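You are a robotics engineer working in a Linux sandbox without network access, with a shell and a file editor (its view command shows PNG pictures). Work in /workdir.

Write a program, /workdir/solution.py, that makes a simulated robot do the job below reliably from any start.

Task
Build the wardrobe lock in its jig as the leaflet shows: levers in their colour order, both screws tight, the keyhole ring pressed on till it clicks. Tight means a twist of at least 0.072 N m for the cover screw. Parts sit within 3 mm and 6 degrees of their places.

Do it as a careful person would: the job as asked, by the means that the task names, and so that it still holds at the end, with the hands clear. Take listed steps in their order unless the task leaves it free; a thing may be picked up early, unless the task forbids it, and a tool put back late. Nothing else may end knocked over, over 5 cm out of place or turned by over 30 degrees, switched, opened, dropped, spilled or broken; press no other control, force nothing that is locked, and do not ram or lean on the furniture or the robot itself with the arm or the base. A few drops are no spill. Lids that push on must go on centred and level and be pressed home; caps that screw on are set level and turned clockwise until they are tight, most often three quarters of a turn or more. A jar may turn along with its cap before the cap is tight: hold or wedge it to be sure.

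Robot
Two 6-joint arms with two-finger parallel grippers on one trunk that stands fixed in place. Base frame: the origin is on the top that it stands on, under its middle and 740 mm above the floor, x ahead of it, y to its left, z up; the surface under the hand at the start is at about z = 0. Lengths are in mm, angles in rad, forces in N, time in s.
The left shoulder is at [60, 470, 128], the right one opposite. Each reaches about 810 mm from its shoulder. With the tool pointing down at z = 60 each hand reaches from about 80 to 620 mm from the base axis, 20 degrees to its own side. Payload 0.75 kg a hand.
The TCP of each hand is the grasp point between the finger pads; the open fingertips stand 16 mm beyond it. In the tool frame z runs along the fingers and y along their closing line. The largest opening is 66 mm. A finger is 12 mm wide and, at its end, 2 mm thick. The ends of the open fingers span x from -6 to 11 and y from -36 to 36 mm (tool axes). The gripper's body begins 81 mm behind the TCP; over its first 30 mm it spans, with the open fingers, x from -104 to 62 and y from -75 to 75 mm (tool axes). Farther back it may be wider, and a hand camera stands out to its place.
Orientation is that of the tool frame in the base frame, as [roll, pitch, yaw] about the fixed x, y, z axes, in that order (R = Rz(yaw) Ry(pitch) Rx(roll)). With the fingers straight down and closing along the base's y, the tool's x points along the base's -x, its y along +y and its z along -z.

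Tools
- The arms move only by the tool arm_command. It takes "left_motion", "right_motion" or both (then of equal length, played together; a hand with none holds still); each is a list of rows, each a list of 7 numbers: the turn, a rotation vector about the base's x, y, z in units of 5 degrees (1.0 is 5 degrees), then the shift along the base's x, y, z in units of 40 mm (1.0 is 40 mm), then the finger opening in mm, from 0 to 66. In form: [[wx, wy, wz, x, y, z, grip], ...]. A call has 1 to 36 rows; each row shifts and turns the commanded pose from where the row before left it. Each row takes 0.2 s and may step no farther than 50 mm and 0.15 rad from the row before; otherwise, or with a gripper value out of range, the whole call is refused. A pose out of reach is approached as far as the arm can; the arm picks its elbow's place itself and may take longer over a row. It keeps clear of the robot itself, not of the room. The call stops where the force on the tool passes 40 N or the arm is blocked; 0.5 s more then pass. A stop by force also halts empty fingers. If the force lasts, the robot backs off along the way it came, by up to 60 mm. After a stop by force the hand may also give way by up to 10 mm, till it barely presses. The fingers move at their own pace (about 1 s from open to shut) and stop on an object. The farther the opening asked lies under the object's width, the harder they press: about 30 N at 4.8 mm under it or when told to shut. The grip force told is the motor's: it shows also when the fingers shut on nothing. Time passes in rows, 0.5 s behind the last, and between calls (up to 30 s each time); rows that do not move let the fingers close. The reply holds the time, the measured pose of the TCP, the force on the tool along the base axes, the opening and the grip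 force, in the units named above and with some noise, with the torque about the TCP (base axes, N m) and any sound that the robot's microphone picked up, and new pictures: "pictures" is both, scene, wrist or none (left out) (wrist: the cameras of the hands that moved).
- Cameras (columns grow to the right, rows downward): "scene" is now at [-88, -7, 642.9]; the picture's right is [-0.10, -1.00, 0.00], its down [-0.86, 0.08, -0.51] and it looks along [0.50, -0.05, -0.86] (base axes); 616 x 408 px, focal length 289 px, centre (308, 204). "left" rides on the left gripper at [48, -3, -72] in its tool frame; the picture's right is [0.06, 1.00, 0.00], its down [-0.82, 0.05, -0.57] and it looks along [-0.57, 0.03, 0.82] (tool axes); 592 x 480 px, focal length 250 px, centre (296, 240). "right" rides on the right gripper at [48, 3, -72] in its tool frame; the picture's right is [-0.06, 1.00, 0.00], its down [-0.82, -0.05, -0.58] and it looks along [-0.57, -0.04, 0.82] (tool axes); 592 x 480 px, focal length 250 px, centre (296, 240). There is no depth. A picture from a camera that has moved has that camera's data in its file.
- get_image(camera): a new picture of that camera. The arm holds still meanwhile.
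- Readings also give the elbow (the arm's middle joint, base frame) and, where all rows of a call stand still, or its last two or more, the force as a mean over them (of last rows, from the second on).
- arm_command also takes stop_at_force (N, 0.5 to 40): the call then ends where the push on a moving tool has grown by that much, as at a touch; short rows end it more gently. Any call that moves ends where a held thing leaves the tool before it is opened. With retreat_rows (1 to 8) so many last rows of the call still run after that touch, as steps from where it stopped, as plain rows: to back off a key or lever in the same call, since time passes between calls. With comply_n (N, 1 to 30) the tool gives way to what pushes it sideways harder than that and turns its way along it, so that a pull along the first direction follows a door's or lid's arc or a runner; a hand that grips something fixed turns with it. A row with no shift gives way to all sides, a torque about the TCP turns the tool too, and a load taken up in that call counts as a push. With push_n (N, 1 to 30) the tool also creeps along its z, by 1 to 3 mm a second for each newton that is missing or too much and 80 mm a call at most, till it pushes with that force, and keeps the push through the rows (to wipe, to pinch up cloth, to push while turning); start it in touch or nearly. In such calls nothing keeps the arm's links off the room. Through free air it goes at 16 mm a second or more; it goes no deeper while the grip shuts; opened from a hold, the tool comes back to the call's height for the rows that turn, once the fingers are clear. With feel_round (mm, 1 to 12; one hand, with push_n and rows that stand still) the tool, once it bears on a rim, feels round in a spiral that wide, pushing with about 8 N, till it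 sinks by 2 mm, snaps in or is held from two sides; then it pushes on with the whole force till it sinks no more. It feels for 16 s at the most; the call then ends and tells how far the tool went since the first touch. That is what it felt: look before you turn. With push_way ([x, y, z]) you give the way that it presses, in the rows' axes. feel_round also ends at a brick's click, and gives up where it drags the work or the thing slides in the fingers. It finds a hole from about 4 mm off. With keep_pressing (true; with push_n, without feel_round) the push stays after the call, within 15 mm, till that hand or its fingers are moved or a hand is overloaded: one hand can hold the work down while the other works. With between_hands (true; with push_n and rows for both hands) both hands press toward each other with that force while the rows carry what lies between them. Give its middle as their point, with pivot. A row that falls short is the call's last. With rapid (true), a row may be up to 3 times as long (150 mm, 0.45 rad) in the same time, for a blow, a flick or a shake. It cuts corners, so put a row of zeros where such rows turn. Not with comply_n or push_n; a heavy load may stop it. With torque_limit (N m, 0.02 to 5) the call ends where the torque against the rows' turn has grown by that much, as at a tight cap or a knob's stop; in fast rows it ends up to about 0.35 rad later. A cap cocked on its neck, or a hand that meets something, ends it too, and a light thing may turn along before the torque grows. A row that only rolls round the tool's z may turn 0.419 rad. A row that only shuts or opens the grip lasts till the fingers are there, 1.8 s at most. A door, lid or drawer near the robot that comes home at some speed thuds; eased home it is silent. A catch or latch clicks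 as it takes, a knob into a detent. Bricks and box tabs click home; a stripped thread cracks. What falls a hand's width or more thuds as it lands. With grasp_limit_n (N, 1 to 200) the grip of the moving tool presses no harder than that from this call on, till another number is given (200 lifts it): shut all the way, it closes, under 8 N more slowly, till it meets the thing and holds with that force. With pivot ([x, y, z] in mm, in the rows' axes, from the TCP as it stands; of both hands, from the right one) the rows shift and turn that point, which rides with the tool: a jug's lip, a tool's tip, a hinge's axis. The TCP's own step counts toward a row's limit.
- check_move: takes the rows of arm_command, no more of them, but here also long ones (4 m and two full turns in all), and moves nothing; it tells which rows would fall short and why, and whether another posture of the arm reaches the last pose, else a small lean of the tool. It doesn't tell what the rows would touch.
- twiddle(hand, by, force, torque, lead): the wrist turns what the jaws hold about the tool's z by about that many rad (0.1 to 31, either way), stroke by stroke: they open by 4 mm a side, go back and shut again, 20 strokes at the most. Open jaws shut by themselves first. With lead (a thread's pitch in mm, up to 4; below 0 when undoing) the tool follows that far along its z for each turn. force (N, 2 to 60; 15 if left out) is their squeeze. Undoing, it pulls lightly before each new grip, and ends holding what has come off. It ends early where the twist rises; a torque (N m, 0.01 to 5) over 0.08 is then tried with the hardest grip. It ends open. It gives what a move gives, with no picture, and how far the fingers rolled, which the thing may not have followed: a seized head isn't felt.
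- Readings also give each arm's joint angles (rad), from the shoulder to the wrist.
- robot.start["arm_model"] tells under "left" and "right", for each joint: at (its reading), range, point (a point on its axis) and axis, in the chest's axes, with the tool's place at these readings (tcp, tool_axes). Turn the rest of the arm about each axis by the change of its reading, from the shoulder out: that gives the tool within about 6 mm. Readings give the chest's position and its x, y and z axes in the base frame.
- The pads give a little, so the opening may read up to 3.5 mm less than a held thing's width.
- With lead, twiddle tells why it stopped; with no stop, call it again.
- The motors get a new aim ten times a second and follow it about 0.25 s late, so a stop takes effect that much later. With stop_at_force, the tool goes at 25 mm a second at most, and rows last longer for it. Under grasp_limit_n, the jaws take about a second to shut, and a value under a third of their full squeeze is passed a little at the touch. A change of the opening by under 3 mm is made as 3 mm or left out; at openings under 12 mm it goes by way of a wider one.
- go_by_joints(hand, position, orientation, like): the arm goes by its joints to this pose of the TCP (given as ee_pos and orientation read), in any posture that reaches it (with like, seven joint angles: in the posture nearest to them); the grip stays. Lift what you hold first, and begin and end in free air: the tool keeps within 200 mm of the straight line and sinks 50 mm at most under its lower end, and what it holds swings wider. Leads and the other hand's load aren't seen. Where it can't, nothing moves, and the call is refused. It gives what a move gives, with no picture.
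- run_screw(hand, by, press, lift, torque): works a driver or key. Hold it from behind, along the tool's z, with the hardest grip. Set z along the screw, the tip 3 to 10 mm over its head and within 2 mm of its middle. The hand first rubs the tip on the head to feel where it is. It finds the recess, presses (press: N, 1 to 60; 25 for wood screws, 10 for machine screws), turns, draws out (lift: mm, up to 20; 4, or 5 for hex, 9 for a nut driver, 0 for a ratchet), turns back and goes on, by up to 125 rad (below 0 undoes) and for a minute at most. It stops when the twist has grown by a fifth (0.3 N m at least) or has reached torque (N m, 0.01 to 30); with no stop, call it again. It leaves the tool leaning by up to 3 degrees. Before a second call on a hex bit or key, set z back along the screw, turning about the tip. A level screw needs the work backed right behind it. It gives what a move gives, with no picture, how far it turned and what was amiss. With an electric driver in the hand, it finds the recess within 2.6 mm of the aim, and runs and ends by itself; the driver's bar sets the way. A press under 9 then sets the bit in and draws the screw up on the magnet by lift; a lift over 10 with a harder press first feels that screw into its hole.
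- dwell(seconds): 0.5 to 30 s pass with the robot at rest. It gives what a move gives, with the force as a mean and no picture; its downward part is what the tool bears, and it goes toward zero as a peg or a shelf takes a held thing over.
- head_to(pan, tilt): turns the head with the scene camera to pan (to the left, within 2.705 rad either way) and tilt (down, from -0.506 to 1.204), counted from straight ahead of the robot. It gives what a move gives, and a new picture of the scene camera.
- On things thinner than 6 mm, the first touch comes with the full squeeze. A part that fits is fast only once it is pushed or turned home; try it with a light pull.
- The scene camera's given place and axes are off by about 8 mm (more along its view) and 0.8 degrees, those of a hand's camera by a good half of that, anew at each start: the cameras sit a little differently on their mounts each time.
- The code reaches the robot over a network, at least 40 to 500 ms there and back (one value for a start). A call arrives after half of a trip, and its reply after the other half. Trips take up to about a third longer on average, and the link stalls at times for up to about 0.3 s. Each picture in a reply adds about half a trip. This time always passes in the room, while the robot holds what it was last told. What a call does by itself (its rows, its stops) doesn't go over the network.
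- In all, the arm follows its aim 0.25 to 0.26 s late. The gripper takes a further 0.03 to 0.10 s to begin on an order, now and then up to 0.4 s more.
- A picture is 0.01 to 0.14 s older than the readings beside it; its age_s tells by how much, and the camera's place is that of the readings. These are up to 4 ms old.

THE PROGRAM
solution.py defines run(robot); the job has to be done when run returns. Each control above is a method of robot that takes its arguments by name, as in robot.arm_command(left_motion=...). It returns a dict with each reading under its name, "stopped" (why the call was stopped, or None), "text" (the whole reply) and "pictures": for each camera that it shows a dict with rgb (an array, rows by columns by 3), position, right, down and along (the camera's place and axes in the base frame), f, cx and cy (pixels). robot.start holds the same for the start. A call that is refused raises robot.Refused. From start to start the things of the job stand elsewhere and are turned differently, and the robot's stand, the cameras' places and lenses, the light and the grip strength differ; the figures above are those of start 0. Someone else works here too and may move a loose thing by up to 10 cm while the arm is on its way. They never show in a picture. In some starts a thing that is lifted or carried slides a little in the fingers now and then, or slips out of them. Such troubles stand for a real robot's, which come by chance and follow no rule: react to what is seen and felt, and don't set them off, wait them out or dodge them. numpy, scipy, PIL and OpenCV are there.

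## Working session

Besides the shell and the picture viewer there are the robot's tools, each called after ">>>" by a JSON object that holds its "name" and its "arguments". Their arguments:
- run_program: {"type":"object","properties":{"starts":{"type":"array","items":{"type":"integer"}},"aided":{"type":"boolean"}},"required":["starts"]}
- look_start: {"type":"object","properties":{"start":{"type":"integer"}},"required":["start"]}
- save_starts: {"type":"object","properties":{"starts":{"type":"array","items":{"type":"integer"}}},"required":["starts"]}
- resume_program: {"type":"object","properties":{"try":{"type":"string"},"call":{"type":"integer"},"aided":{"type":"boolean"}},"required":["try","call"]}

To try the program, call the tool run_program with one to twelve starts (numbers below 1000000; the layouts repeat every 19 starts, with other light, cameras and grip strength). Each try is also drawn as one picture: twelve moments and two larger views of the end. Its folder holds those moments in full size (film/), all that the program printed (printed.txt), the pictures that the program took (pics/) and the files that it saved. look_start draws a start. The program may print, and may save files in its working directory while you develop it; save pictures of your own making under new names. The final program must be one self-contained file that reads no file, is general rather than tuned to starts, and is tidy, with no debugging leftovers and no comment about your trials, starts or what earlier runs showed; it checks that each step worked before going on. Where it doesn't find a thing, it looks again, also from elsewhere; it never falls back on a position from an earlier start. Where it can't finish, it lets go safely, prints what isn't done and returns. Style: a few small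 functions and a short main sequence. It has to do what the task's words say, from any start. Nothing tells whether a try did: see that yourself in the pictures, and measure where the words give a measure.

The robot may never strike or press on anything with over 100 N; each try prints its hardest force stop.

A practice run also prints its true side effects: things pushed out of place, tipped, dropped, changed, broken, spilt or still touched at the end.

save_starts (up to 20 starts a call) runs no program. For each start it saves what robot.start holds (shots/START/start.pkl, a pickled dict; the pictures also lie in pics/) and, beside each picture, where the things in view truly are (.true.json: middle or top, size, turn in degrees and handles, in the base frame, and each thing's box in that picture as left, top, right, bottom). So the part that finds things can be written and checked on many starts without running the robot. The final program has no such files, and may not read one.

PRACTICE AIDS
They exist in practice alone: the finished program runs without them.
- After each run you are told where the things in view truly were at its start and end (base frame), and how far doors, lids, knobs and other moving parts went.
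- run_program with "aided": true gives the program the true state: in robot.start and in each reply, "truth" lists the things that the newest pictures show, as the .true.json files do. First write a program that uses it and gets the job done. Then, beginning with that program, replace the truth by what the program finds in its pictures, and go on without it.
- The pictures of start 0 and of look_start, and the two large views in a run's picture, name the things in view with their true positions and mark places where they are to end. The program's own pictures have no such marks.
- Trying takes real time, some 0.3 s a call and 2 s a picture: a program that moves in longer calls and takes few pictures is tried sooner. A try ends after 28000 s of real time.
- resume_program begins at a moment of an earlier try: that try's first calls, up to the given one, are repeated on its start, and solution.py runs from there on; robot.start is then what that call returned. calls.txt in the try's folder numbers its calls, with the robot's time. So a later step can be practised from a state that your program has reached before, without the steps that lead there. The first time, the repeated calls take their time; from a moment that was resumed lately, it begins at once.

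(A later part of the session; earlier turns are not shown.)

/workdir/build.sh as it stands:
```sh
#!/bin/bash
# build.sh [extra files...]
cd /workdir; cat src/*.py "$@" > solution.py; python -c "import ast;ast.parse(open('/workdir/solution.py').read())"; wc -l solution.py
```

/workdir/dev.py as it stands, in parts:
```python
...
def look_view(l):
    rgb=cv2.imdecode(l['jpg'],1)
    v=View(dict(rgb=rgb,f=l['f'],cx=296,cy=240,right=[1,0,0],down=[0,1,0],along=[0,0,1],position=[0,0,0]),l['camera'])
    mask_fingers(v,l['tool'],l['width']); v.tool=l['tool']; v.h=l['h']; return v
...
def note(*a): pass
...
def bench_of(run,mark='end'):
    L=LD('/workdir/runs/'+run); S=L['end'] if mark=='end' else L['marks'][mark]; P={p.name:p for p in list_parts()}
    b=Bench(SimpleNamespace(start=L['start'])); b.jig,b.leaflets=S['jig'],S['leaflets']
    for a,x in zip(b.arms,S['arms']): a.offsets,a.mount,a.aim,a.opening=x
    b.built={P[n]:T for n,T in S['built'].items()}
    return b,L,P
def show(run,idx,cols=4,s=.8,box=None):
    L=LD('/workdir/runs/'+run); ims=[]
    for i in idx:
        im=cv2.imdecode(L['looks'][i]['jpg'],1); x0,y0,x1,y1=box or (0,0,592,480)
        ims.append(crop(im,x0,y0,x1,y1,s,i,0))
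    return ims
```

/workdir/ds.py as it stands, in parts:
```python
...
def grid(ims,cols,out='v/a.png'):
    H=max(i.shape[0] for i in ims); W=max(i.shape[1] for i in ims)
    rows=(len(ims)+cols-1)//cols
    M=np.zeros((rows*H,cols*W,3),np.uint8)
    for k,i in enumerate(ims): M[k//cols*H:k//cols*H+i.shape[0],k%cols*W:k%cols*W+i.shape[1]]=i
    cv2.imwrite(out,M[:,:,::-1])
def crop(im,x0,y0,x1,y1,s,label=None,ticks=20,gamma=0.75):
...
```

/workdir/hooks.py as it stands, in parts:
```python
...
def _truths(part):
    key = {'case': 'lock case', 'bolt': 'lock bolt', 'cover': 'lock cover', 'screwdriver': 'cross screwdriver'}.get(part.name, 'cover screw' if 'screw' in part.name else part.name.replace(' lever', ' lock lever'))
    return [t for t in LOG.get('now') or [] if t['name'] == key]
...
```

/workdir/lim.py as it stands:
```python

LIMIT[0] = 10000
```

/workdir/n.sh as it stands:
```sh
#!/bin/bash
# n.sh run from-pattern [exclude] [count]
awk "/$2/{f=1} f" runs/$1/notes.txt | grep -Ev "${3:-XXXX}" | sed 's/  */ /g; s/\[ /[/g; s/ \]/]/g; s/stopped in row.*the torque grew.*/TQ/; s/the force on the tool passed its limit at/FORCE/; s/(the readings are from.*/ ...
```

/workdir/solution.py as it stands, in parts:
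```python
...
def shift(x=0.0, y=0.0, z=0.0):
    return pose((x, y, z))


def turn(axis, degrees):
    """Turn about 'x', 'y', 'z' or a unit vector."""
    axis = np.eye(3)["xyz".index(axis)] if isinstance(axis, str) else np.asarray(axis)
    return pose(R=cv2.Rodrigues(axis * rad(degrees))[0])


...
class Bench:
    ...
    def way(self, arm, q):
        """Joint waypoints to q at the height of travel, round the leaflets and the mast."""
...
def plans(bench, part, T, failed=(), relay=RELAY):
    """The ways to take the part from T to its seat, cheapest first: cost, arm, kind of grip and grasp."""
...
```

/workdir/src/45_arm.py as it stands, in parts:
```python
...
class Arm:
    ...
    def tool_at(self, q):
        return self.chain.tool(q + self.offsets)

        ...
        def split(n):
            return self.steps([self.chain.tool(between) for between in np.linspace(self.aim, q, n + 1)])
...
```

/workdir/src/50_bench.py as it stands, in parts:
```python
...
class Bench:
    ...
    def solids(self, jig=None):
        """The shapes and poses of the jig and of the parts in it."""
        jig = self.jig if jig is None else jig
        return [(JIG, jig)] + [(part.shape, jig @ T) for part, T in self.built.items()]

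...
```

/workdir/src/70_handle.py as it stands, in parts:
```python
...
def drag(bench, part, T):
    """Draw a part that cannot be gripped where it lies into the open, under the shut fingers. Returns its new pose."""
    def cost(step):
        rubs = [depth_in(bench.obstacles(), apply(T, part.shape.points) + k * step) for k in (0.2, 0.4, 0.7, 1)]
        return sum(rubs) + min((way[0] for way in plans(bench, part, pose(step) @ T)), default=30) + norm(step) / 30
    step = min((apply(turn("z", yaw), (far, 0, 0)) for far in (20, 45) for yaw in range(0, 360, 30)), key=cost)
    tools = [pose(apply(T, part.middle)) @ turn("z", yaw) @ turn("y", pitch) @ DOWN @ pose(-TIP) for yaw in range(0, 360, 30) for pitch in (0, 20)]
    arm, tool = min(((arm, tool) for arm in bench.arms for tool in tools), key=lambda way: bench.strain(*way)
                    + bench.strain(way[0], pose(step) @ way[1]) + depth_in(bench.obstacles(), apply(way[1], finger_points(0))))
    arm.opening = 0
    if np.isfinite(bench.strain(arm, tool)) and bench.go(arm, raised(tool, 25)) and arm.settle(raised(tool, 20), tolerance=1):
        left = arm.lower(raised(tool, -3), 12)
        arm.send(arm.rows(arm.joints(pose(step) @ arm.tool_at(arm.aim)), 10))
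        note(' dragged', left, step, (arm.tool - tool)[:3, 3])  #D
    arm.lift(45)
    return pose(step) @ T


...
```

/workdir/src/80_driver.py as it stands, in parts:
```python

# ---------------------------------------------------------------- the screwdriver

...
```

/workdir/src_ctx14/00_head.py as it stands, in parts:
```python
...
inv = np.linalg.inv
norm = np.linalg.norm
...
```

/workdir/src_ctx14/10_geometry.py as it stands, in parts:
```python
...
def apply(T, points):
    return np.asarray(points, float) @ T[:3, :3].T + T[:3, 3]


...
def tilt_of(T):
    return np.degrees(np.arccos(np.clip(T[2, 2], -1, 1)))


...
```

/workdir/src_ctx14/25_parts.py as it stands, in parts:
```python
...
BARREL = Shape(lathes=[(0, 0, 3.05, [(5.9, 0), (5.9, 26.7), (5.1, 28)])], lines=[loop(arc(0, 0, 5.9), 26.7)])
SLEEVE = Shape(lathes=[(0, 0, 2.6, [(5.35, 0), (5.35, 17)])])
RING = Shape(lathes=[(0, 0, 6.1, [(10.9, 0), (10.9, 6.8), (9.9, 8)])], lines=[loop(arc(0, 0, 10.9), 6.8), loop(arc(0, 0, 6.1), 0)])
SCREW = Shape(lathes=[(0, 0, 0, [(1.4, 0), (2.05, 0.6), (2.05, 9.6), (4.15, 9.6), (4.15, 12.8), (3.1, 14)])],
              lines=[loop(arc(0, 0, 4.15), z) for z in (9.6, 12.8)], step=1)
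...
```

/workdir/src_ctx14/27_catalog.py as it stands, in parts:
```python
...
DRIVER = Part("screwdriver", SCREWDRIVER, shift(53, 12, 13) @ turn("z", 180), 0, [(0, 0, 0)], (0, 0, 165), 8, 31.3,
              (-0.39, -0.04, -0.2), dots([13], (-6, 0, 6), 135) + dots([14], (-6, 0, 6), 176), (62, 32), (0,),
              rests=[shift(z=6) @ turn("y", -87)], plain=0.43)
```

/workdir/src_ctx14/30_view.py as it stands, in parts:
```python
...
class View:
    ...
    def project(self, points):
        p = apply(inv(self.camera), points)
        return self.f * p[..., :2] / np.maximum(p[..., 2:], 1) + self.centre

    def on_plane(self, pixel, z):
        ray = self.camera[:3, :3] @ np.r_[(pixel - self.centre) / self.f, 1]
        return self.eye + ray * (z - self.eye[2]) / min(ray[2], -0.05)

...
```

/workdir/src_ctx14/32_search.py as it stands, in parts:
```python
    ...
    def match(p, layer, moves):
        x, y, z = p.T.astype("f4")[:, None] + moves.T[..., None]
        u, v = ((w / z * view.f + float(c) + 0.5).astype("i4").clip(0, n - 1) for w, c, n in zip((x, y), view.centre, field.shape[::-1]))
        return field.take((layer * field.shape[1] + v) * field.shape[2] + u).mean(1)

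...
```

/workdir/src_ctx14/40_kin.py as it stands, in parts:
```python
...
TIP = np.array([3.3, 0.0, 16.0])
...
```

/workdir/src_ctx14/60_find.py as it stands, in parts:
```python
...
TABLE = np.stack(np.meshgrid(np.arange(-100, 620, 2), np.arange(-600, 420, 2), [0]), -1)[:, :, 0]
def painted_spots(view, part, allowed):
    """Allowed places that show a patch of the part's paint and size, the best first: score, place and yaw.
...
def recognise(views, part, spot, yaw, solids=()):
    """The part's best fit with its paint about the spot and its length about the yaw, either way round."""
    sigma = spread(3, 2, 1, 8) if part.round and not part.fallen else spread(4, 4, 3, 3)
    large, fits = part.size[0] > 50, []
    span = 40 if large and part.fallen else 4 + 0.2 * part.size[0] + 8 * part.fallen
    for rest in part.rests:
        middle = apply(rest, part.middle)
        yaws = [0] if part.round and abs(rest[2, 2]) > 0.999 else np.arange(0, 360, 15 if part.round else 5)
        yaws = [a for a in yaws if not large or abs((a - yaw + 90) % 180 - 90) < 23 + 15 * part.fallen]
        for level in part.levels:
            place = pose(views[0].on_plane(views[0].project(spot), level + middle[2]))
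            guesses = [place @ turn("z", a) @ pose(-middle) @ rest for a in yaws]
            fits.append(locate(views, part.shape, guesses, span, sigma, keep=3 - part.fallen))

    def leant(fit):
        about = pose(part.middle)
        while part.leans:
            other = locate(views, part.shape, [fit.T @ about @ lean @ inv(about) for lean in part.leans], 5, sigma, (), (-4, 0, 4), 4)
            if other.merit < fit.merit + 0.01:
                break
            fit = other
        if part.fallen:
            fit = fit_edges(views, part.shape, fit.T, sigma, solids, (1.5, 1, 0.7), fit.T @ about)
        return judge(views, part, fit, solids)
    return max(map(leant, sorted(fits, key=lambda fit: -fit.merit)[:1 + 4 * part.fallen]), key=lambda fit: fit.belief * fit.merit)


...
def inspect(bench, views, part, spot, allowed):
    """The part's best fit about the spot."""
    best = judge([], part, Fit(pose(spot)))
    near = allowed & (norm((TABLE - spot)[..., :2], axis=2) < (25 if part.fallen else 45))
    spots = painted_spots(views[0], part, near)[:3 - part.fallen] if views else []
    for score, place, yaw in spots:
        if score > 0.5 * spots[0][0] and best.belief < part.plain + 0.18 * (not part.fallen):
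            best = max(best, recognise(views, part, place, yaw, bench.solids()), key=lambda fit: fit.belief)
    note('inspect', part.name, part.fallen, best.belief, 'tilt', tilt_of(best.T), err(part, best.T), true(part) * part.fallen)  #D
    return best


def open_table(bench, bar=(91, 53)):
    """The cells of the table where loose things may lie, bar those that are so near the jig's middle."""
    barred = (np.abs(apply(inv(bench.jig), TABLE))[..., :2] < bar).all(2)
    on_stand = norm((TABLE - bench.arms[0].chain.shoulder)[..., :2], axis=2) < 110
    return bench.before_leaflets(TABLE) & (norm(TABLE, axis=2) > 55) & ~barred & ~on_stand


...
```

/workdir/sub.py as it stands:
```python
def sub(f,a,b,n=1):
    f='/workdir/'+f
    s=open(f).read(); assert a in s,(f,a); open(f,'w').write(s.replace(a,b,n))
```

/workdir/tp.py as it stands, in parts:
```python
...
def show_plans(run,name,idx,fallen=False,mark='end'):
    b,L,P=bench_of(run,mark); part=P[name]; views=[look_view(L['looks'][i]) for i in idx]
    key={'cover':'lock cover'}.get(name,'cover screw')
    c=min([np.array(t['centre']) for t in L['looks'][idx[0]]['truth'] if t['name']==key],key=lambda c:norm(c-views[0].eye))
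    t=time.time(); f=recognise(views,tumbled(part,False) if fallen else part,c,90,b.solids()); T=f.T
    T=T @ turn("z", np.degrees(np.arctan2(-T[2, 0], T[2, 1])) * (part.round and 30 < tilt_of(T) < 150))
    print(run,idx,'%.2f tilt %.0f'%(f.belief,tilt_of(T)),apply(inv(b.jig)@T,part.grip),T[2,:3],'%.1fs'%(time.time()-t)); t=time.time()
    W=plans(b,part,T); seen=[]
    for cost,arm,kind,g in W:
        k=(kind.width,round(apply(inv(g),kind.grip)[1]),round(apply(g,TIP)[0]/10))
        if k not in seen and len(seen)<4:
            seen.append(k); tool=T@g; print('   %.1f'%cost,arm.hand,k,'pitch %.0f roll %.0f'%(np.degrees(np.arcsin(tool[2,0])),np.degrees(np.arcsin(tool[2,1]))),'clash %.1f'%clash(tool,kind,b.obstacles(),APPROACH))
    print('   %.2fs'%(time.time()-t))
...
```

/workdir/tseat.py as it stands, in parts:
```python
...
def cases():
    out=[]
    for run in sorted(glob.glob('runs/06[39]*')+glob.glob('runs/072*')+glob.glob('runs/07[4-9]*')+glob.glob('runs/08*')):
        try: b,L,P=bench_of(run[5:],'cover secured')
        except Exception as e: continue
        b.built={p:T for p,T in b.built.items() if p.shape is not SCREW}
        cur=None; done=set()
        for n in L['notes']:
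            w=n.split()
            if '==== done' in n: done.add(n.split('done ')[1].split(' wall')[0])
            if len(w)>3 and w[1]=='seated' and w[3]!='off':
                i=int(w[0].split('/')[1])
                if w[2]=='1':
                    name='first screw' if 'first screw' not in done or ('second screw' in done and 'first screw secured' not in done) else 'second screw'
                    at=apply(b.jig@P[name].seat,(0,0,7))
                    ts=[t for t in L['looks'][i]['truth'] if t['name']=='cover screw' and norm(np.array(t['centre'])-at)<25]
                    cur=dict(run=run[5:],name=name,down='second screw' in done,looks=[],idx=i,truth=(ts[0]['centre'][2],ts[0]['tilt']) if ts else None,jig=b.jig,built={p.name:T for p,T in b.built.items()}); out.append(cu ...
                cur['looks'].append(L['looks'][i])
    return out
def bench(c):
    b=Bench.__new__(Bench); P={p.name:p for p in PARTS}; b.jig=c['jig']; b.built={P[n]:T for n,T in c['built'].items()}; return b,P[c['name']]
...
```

```bash
cd /workdir && python - <<'E'
from dev import *
grid(show('074_start35',[58,59,61],s=.8),3)
E
./n.sh 074_start35 "done tight" "settle|down .| miss | held " 22; ./n.sh 074_start31 "done key barrel" "settle|down .| miss | held " 16
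```

```text
1229/231 ==== done tight wall 4218 cpu 159 sim 2581
1233/233 inspect keyhole ring False 0.04 tilt 0.04 [23.2 -21.2 0.4] 
1237/235 inspect keyhole ring False 0.15 tilt 0.05 [-67. -388.2 11.8] 
1265/247 inspect keyhole ring False 0.03 tilt 0.05 [35.7 13.2 10.1] 
1269/249 inspect keyhole ring False 0.20 tilt 0.07 [-71.5 38.3 8.9] 
1273/251 inspect keyhole ring False 0.15 tilt 0.10 [-66.8 -388.5 11.] 
1307/265 inspect keyhole ring False 0.03 tilt 0.07 [53.5 -8.3 1.9] 
1307/265 inspect keyhole ring True 0.71 tilt 1.18 [1.6 1.1 1.4] [([392, -39, 4], -30, 0)]
1308/265 plan right 0.18 -0.00 [0. -0. 1.5] 22
1310/266 hover 0.71 144 [-0. 0.2 0.4]
1316/266 grip 0.15 19.90 [-0.1 0.6 0.1]
1327/268 lower 0 -0.30 [0.6 0.7]
1332/269 seated 0.80 off 0.47 askew 0.25 False [([286, -81, 40], -144, 0)]
1332/269 ==== done keyhole ring wall 4475 cpu 180 sim 2880
1342/270 )) heard: snap
1342/270 pressed 20 [-0.9 -1.5 -0.7 -0.1 -0.5 0.3] [-0.6 1.4 25.2] 13.30
1345/271 seated 0.78 off 0.20 askew 0.11 False [([287, -80, 39], -144, 0)]
1345/271 ==== done keyhole ring secured wall 4577 cpu 181 sim 2909
163/41 ==== done key barrel wall 241 cpu 40 sim 427
167/43 inspect guide sleeve False 0.29 tilt 0.15 [-12.5 -4.4 9.2] 
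171/45 inspect guide sleeve False 0.25 tilt 0.19 [-80.9 -328.6 -1.5] 
200/57 inspect guide sleeve False 0.34 tilt 0.30 [-13.5 -5.1 0.4] 
204/59 inspect guide sleeve False 0.29 tilt 0.06 [349.3 -376.3 9.1] 
209/61 inspect guide sleeve False 0.30 tilt 0.15 [-227.6 183. -0.7] 
245/76 inspect guide sleeve False 0.78 tilt 0.26 [-3. -3.9 -0.5] 
246/76 plan right 1.92 -10.00 [0.4 0.4 10.1] 10.70
248/77 hover 0.78 69 [0.4 0.5 -0.4]
254/77 grip 0.16 9.60 [0.6 -0.5 0.5]
264/79 lower 6.12 0.06 [-0.1 -1.5]
269/80 seated 0.75 off 0.27 askew 0.71 False [([296, -49, 24], -158, 0)]
269/80 ==== done guide sleeve wall 395 cpu 58 sim 735
274/82 inspect red lever False 0.69 tilt 1.97 [1.7 -3.7 0.7] 
275/82 plan left 6.58 -24.00 [-3.8 -2.7 -1.5] 19
277/83 hover 0.69 232 [-0.9 -0.1 -0.]
```

View /workdir/v/a.png

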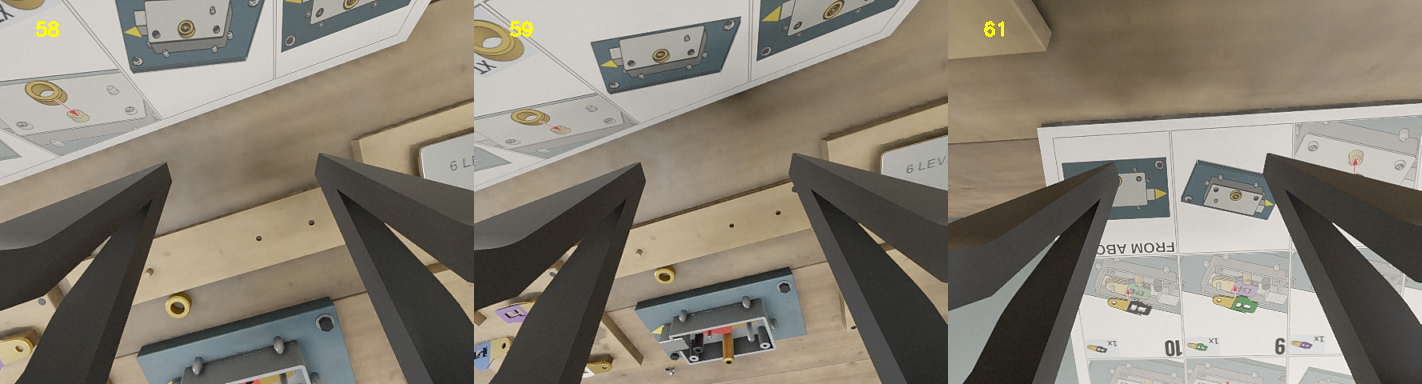

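```bash
cd /workdir && sed -n '/def likeness/,/^    def [a-k]/p' src/30_view.py | head -30; cat > t.py <<'E'
from dev import *
ims=[]
for run,idx,name,mark in (('074_start35',(232,233),'keyhole ring','tight'),('074_start35',(246,247),'keyhole ring','tight'),('074_start31',(42,43),'guide sleeve','key barrel'),('074_start31',(56,57),'guide sleeve','key barrel')):
    b,L,P=bench_of(run,mark); part=P[name]; views=[look_view(L['looks'][i]) for i in idx]
    c=np.array([t['centre'] for t in L['looks'][idx[0]]['truth'] if t['name']==name][0]); print(run,c)
    near=open_table(b)&(norm((TABLE-c)[...,:2],axis=2)<45)
    print('allowed at true',near[int((c[1]+600)/2),int((c[0]+100)/2)],apply(inv(b.jig),c))
    for v in views:
        print([(round(float(s),2),(p-c)[:2].round().tolist()) for s,p,y in painted_spots(v,part,near)[:5]])
        u=v.project(c).astype(int); ims.append(crop(v.rgb,max(0,u[0]-70),max(0,u[1]-70),u[0]+70,u[1]+70,2.2,None,0))
grid(ims,4)
E
python t.py
```

```text
    def likeness(self, paint, points):
        """How well the picture has the paint's contrast at the points, from 0 to 1."""
        pixels, hue = self.project(points), np.array(paint[:2])
        contrast = self.sample(self.contrast, pixels)
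        if norm(hue) > 0.45:  # a strong colour may be stronger still
            contrast[..., :2] /= np.maximum(1, contrast[..., :2] @ hue / (hue @ hue))[..., None]
        off = (contrast - paint) / np.r_[0.06 + 0.33 * np.abs(hue), 0.38]
        return np.exp(-0.5 * (off ** 2).sum(-1)) * self.sample(self.free, pixels, cv2.INTER_NEAREST)

    def project(self, points):
        p = apply(inv(self.camera), points)
        return self.f * p[..., :2] / np.maximum(p[..., 2:], 1) + self.centre

    def on_plane(self, pixel, z):
        ray = self.camera[:3, :3] @ np.r_[(pixel - self.centre) / self.f, 1]
        return self.eye + ray * (z - self.eye[2]) / min(ray[2], -0.05)

    def sample(self, image, pixels, how=cv2.INTER_LINEAR):
        return cv2.remap(image, pixels.astype("f4"), None, how)

    def sees(self, points):
        pixels = self.project(points).reshape(1, -1, 2)
        inside = ((pixels > 3) & (pixels < np.array(self.free.shape[::-1]) - 4)).all(2)
        return (inside & (self.sample(self.free, pixels, cv2.INTER_NEAREST) > 0))[0]

    def edge_field(self, slack):
074_start35 [392. -39.   4.]
allowed at true True [-39.76  87.67  -8.77]
[(0.01, [32.0, -19.0]), (0.01, [34.0, 9.0]), (0.01, [-12.0, -43.0])]
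[(0.31, [-2.0, 3.0]), (0.01, [44.0, -9.0]), (0.01, [16.0, 31.0]), (0.01, [42.0, 15.0]), (0.01, [-22.0, -39.0])]
074_start35 [392. -39.   4.]
allowed at true True [-39.76  87.67  -8.77]
[(0.01, [34.0, -19.0]), (0.01, [36.0, 11.0]), (0.01, [-16.0, -41.0])]
[(0.3, [-2.0, 3.0]), (0.01, [44.0, -7.0]), (0.01, [16.0, 37.0]), (0.01, [-22.0, -39.0])]
074_start31 [470. -81.   9.]
allowed at true True [ -2.48 170.12  -3.02]
[(0.29, [-12.0, -5.0]), (0.27, [-12.0, 35.0]), (0.11, [16.0, 29.0]), (0.1, [28.0, -35.0]), (0.1, [28.0, -11.0])]
[(0.32, [-6.0, -3.0]), (0.17, [40.0, 9.0]), (0.15, [-20.0, 39.0]), (0.14, [-20.0, -19.0]), (0.13, [-20.0, 21.0])]
074_start31 [470. -81.   9.]
allowed at true True [ -2.48 170.12  -3.02]
[(0.35, [-12.0, 35.0]), (0.29, [-12.0, -1.0]), (0.14, [14.0, 27.0]), (0.1, [28.0, -13.0]), (0.09, [28.0, -35.0])]
[(0.32, [-12.0, 23.0]), (0.28, [-12.0, -11.0]), (0.25, [-14.0, -25.0]), (0.19, [12.0, 43.0]), (0.1, [14.0, 17.0])]
```

View /workdir/v/a.png

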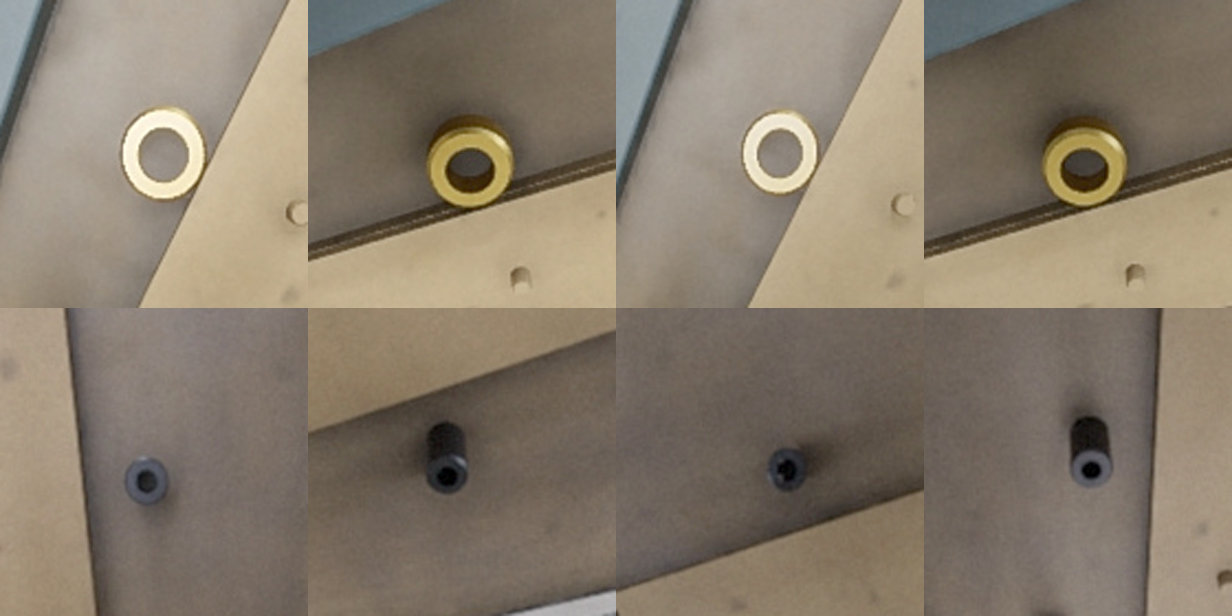

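```bash
cd /workdir && cat src/32_search.py | sed -n 25,48p; cat > tins.py <<'E'
from dev import *
import re
from multiprocessing import Pool
def one(run):
    b,L,P=bench_of(run[5:]); P['screwdriver']=DRIVER; out=[]; built={}
    for l in L['notes']:
        w=l.split()
        if '==== done' in l: built={P[n]:T for n,T in L['marks'][l.split('done ')[1].split(' wall')[0]]['built'].items()}
        m=re.match(r'(\d+)/(\d+) inspect (.*) False (\S+) tilt (\S+) \[(.*?)\]',l)
        if not m: continue
        i=int(m[2]); part=P[m[3]]; old=float(m[4]); e=np.array(m[6].split(),float)
        if old>part.plain+0.18 and norm(e)<15 and not (part.round and part.shape is not SCREW): continue
        key={'case':'lock case','bolt':'lock bolt','cover':'lock cover','screwdriver':'cross screwdriver'}.get(part.name,'cover screw' if 'screw' in part.name else part.name.replace(' lever',' lock lever'))
        cs=[np.array(t['centre']) for t in L['looks'][i]['truth'] if t['name']==key]
        views=[look_view(L['looks'][k]) for k in (i-1,i)]; b.built=built
        spot=np.mean([v.on_plane(v.centre+(0,-0.42*v.f),8) for v in views],0)
        t=time.time(); f=inspect(b,views,part,spot,open_table(b))
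        p=part.shape.points; c=apply(f.T,(p.min(0)+p.max(0))/2)
        out.append((run[5:8]+'_'+run[14:],i,part.name,part.plain,old,norm(e),f.belief,min([norm(c-x) for x in cs],default=999),time.time()-t))
    return out
with Pool(2) as p: R=sum(p.map(one,sorted(sum((glob.glob('runs/'+a+'*') for a in sys.argv[1:]),[]))),[])
print(len(R),'time',np.mean([r[-1] for r in R]))
for k,n in ((4,'old'),(6,'new')): print(n,'hits',sum(r[k]>r[3] and r[k+1]<15 for r in R),'false',sum(r[k]>r[3] and r[k+1]>=15 for r in R))
for r in R:
    if (r[4]>r[3])!=(r[6]>r[3]) or (r[6]>r[3]-0.06 and r[7]>15): print(*r[:3],'%.2f: %.2f (%.0f) -> %.2f (%.0f)'%r[3:8])
E
python - <<'E'
from sub import sub
sub('src/60_find.py','''    spots = painted_spots(views[0], part, near)[:3 - part.fallen] if views else []
    for score, place, yaw in spots:
        if score > 0.5 * spots[0][0] and best.belief < part.plain + 0.18 * (not part.fallen):
            best = max(best, recognise(views, part, place, yaw, bench.solids()), key=lambda fit: fit.belief)
''','''    for view, enough in zip(views, [part.plain] if part.fallen else [part.plain + 0.18, part.plain]):  # glare may hide the paint in one
        spots = painted_spots(view, part, near)[:3 - part.fallen]
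        for score, place, yaw in spots:
            if score > 0.5 * spots[0][0] and best.belief < enough:
                best = max(best, recognise(views, part, place, yaw, bench.solids()), key=lambda fit: fit.belief)
''')
sub('src/60_find.py','''4 + 0.2 * part.size[0] + 8 * part.fallen''','''4 + 0.2 * part.size[0] + 8 * (part.fallen or part.shape in (BARREL, SLEEVE, RING))''')
sub('src/60_find.py','''            if other.merit < fit.merit + 0.01:''','''            if other.merit < fit.merit + 0.01 or tilt_of(other.T) > 55 and not part.fallen:''')
E
time python tins.py 072 074
```

```text
        for _ in range(keep):
            best = score.argmax()
            found.append((score[best], pose(near[best]) @ T))
            score[norm(near - near[best], axis=1) < 2 * slack * p[0, 2] / view.f + 1] = -1
    return [T for _, T in sorted(found, key=lambda hit: -hit[0])[:keep]]


def lattice(span, step, heights=(0,)):
    """Offsets within a level disc, at each of the heights."""
    line = np.arange(-(span // step), span // step + 0.5) * step
    grid = np.stack(np.meshgrid(line, line, heights), -1).reshape(-1, 3)
    return grid[norm(grid[:, :2], axis=1) <= span + step / 2]


def locate(views, shape, guesses, span, sigma, others=(), heights=(0,), keep=3):
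    """Search round the guesses in the first view, then fit the best matches to all. Returns the best fit."""
    view = views[0]
    per_pixel = max(20, apply(inv(view.camera), guesses[0][:3, 3])[2]) / view.f
    step = max(1.5 * per_pixel, span / 25)
    slack = min(4, max(1.5, round(step / per_pixel)))
    matches = search_edges(view, shape, guesses, lattice(span, step, heights), others, slack, keep)
    reaches = (slack + len(views), slack + len(views) - 1, 2, 1.5, 1, 1, 0.7, 0.7)
    fits = [fit_edges(views, shape, T, sigma, others, reaches, pose(apply(T, shape.points.mean(0)))) for T in matches]
    return max(fits, key=lambda fit: fit.merit, default=Fit(guesses[0]))
186 time 1.0759970103540728
old hits 116 false 2
new hits 126 false 0
072_32 104 first screw 0.51: 0.50 (14) -> 0.52 (11)
074_25 180 keyhole ring 0.52: 0.14 (10) -> 0.65 (3)
074_30 128 second screw 0.51: 0.51 (5) -> 0.52 (5)
074_30 137 screwdriver 0.43: 0.42 (7) -> 0.58 (7)
074_31 43 guide sleeve 0.58: 0.29 (16) -> 0.70 (5)
074_31 57 guide sleeve 0.58: 0.34 (14) -> 0.72 (5)
074_35 59 white lever 0.58: 0.75 (356) -> 0.28 (344)
074_35 61 white lever 0.58: 0.79 (324) -> 0.34 (361)
074_35 137 black lever 0.58: 0.00 (85) -> 0.79 (2)
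074_35 233 keyhole ring 0.52: 0.04 (31) -> 0.70 (2)
074_35 247 keyhole ring 0.52: 0.03 (39) -> 0.69 (2)
074_35 265 keyhole ring 0.52: 0.03 (54) -> 0.70 (2)
real	1m43.324s
user	3m12.948s
sys	0m7.071s
```

```bash
cd /workdir && python - <<'E'
from sub import sub
sub('src/70_handle.py','''arm.tool_at(arm.aim)), 10))
        note(' dragged\'''','''arm.tool_at(arm.aim)), 10), stop_at_force=25)
        note(' dragged\'''')
E
grep -h "inspect \(first\|second\) screw False" runs/07[24]*/notes.txt | awk '{print $6}' | sort -n | tr '\n' ' '; echo; grep -h "inspect screwdriver False" runs/07[24]*/notes.txt | awk '{print $5}' | sort -n | tr '\n' ' '; echo; ./n.sh 074_start30 "done first screw" "settle|down .| miss | held |part way|scraped" 8;  ./n.sh 074_start30 "done second screw secured" "settle|down .| miss | held |part way|scraped" 8; cat > t.py <<'E'
from dev import *
ims=[]
for run,idx,name,k in (('072_start32',(103,104),'cover screw',60),('074_start30',(127,128),'cover screw',60),('074_start30',(136,137),'cross screwdriver',230)):
    b,L,P=bench_of(run); views=[look_view(L['looks'][i]) for i in idx]
    for v in views:
        u=(v.centre+(0,-0.42*v.f)).astype(int); ims.append(crop(v.rgb,max(0,u[0]-k),max(0,u[1]-k),u[0]+k,u[1]+k,150/k,None,0))
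grid(ims,4)
E
python t.py
```

```text
0.00 0.00 0.15 0.16 0.21 0.23 0.23 0.24 0.24 0.24 0.25 0.26 0.27 0.29 0.30 0.31 0.31 0.32 0.32 0.33 0.34 0.35 0.36 0.38 0.39 0.42 0.44 0.46 0.50 0.50 0.50 0.51 0.52 0.53 0.54 0.54 0.57 0.58 0.58 0.58 0.59 0.60 0.60 0.60 0.61 0.61 0.63 0.63 0.63 0.64 0.65 0.65 0.65 0.67 0.67 0.68 0.69 0.70 0.70 0.70 0.71 0.72 
0.18 0.23 0.23 0.24 0.24 0.29 0.29 0.31 0.42 0.51 0.52 0.53 0.54 0.55 0.55 0.60 0.61 0.62 0.64 0.64 0.65 0.65 0.66 0.67 0.67 0.67 0.68 
471/109 ==== done first screw wall 996 cpu 92 sim 1091
478/110 square -0.29 57.30 [0.6 -0.1 0.3 -0. 0.1 -0.1]
483/111 seated 0.91 off 1.00 askew 0.17 False [([303, 20, 34], -90, 0)]
483/111 ==== done cover secured wall 1029 cpu 93 sim 1115
487/113 inspect second screw False 0.23 tilt 75.02 [526.6 251.2 14.1] 
492/115 inspect second screw False 0.39 tilt 75.01 [-100. -59.8 -0.1] 
523/128 inspect second screw False 0.51 tilt 74.94 [-3.4 3.8 1.5] 
524/128 plan right 1.23 45.00 [-0. -1.8 9.7] 8.60
663/135 ==== done second screw secured wall 2482 cpu 109 sim 1549
668/137 inspect screwdriver False 0.42 tilt 86.00 [-5.6 1.3 -3.6] 
673/139 inspect screwdriver False 0.18 tilt 87.04 [88.8 358.3 -5.4] 
710/153 inspect screwdriver False 0.52 tilt 88.08 [-5.6 3.1 -2.4] 
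711/153 plan right 3.93 87.00 [-7.3 -3.2 164.6] 31.30
713/154 hover 0.56 355 [0.9 -0.3 -2.4]
719/154 grip 2.25 32.80 [-0.1 -0.1 -3.1]
723/154 swung [3. -3.2 12.1 -0.5 1.8 0.4] 31.60
```

View /workdir/v/a.png

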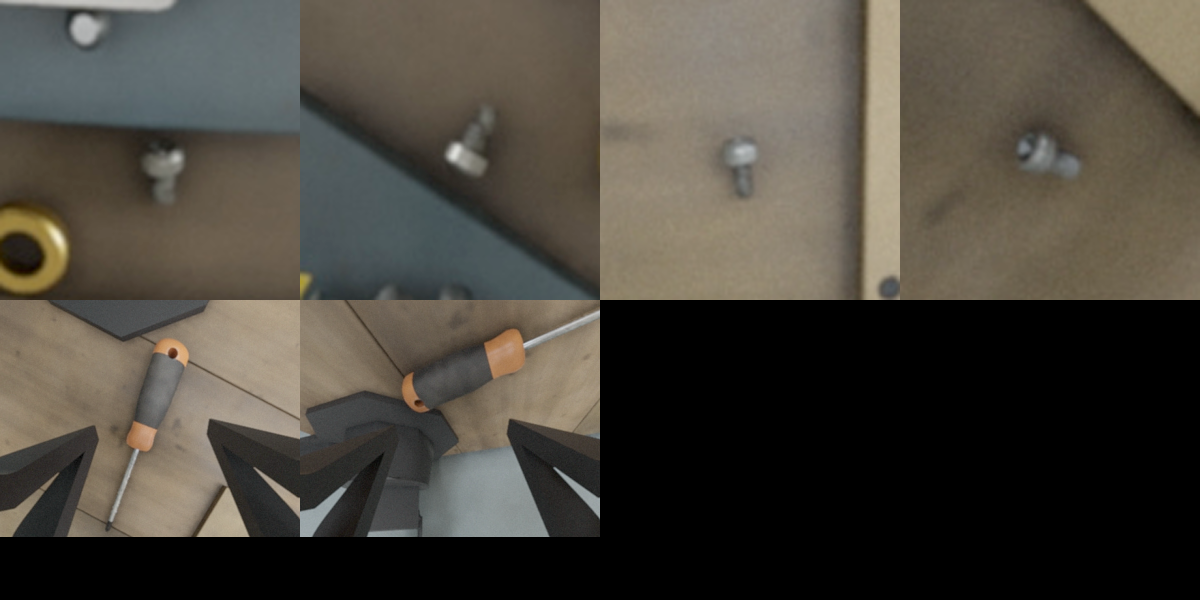

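```bash
cd /workdir && grep "inspect \(first\|second\) screw False" runs/0{69,72,74}*/notes.txt | sed 's/  */ /g; s/\[ /[/; s/runs.//; s/.notes.txt//' | awk '$6>0.3 && $6<0.58 {print $6,$1,$9,$10,$11}' | sort -n
```

```text
0.31 072_start19:644/128 [46.2 -79.3 9.1]
0.31 074_start25:622/134 [238.3 -105.6 -22.9]
0.32 072_start22:534/123 [425.3 -308.6 11.6]
0.32 074_start37:564/124 [-30.8 8. -23.9]
0.33 072_start23:501/123 [-106.2 40.4 -1.4]
0.34 069_start34:568/123 [398.7 124.7 1.7]
0.34 072_start19:681/144 [65.8 -31. -22.8]
0.35 072_start24:508/115 [79.9 -151.4 8.8]
0.36 074_start35:1016/208 [251.6 158.4 -32.8]
0.38 069_start21:666/141 [64.8 137.9 -34.8]
0.38 072_start33:968/153 [66.1 -40.9 -35.
0.39 074_start30:492/115 [-100. -59.8 -0.1]
0.41 069_start36:687/144 [240.9 157.8 -22.9]
0.42 072_start19:474/106 [-1.4 2.6 0.5]
0.44 072_start22:538/125 [17.3 5. -1.
0.46 074_start20:740/150 [-7.2 -1.1 -3.1]
0.47 069_start29:588/128 [345.9 112. 2.5]
0.50 072_start19:640/126 [-0.9 2. 0.3]
0.50 072_start32:441/104 [9.6 2.3 9.3]
0.50 072_start32:445/106 [11.8 -3.5 0.4]
0.51 074_start30:523/128 [-3.4 3.8 1.5]
0.52 072_start19:685/146 [-0.9 2. 0.5]
0.53 072_start23:537/138 [2.7 0.4 0.6]
0.54 072_start19:478/108 [-1.6 2.1 0.5]
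0.54 074_start31:900/184 [-3.9 -3.9 -0.1]
0.57 072_start33:432/104 [-1.1 -1.6 -0.
```

```bash
cd /workdir && ./build.sh hooks.py lim.py && python - <<'E'
from dev import *
b,L,P=bench_of('074_start25','second screw secured')
T=shift(300,-400,0)@turn('z',165)@DRIVER.rests[0]
print([(round(p[0],1),p[1].hand) for p in plans(b,DRIVER,shift(158,-379)@turn('z',-15)@shift(100)@DRIVER.rests[0])[:3]])
print(b.way(b.arms[0],b.arms[0].home)); b.arms[0].reply=dict(b.arms[0].reply,text="robot's body"); print(b.way(b.arms[0],b.arms[0].home))
E
python -m pyflakes solution.py 2>&1 | head
```

```text
2151 solution.py
[]
[array([ 0.15, -0.12,  1.7 , -0.  ,  1.56,  0.15]), array([ 0.15, -0.12,  1.7 , -0.  ,  1.56,  0.15]), array([ 0.15, -0.12,  1.7 , -0.  ,  1.56,  0.15])]
[array([ 0.15, -0.22,  1.82,  0.  ,  1.54,  0.15]), array([ 0.15, -0.22,  1.82,  0.  ,  1.54,  0.15]), array([ 0.15, -0.12,  1.7 , -0.  ,  1.56,  0.15])]
python3.13: No module named pyflakes
```

```bash
cd /workdir && python - <<'E'
from dev import *
for run,i in (('074_start25',145),('074_start30',153)):
    b,L,P=bench_of(run,'second screw secured')
    views=[look_view(L['looks'][k]) for k in (i-1,i)]
    spot=np.mean([v.on_plane(v.centre+(0,-0.42*v.f),8) for v in views],0)
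    f=inspect(b,views,DRIVER,spot,open_table(b)); print(f.belief,f.T[:3,3],f.T[:3,2])
    print([(round(float(p[0]),1),p[1].hand,round(float(apply(p[3],TIP)[2]))) for p in plans(b,DRIVER,f.T)[:6]])
E
```

```text
0.6200630867893953 [ 321.49 -402.76    4.52] [-0.99  0.16  0.06]
[(6.0, 'right', 138), (6.3, 'right', 137), (6.7, 'right', 138), (6.7, 'right', 165), (7.2, 'right', 138), (7.3, 'right', 166)]
0.5235135679054396 [ 346.49 -347.91    9.09] [-0.99 -0.13  0.03]
[(3.9, 'right', 165), (4.3, 'right', 166), (4.8, 'right', 163), (5.0, 'right', 137), (5.1, 'right', 137), (5.2, 'right', 138)]
```

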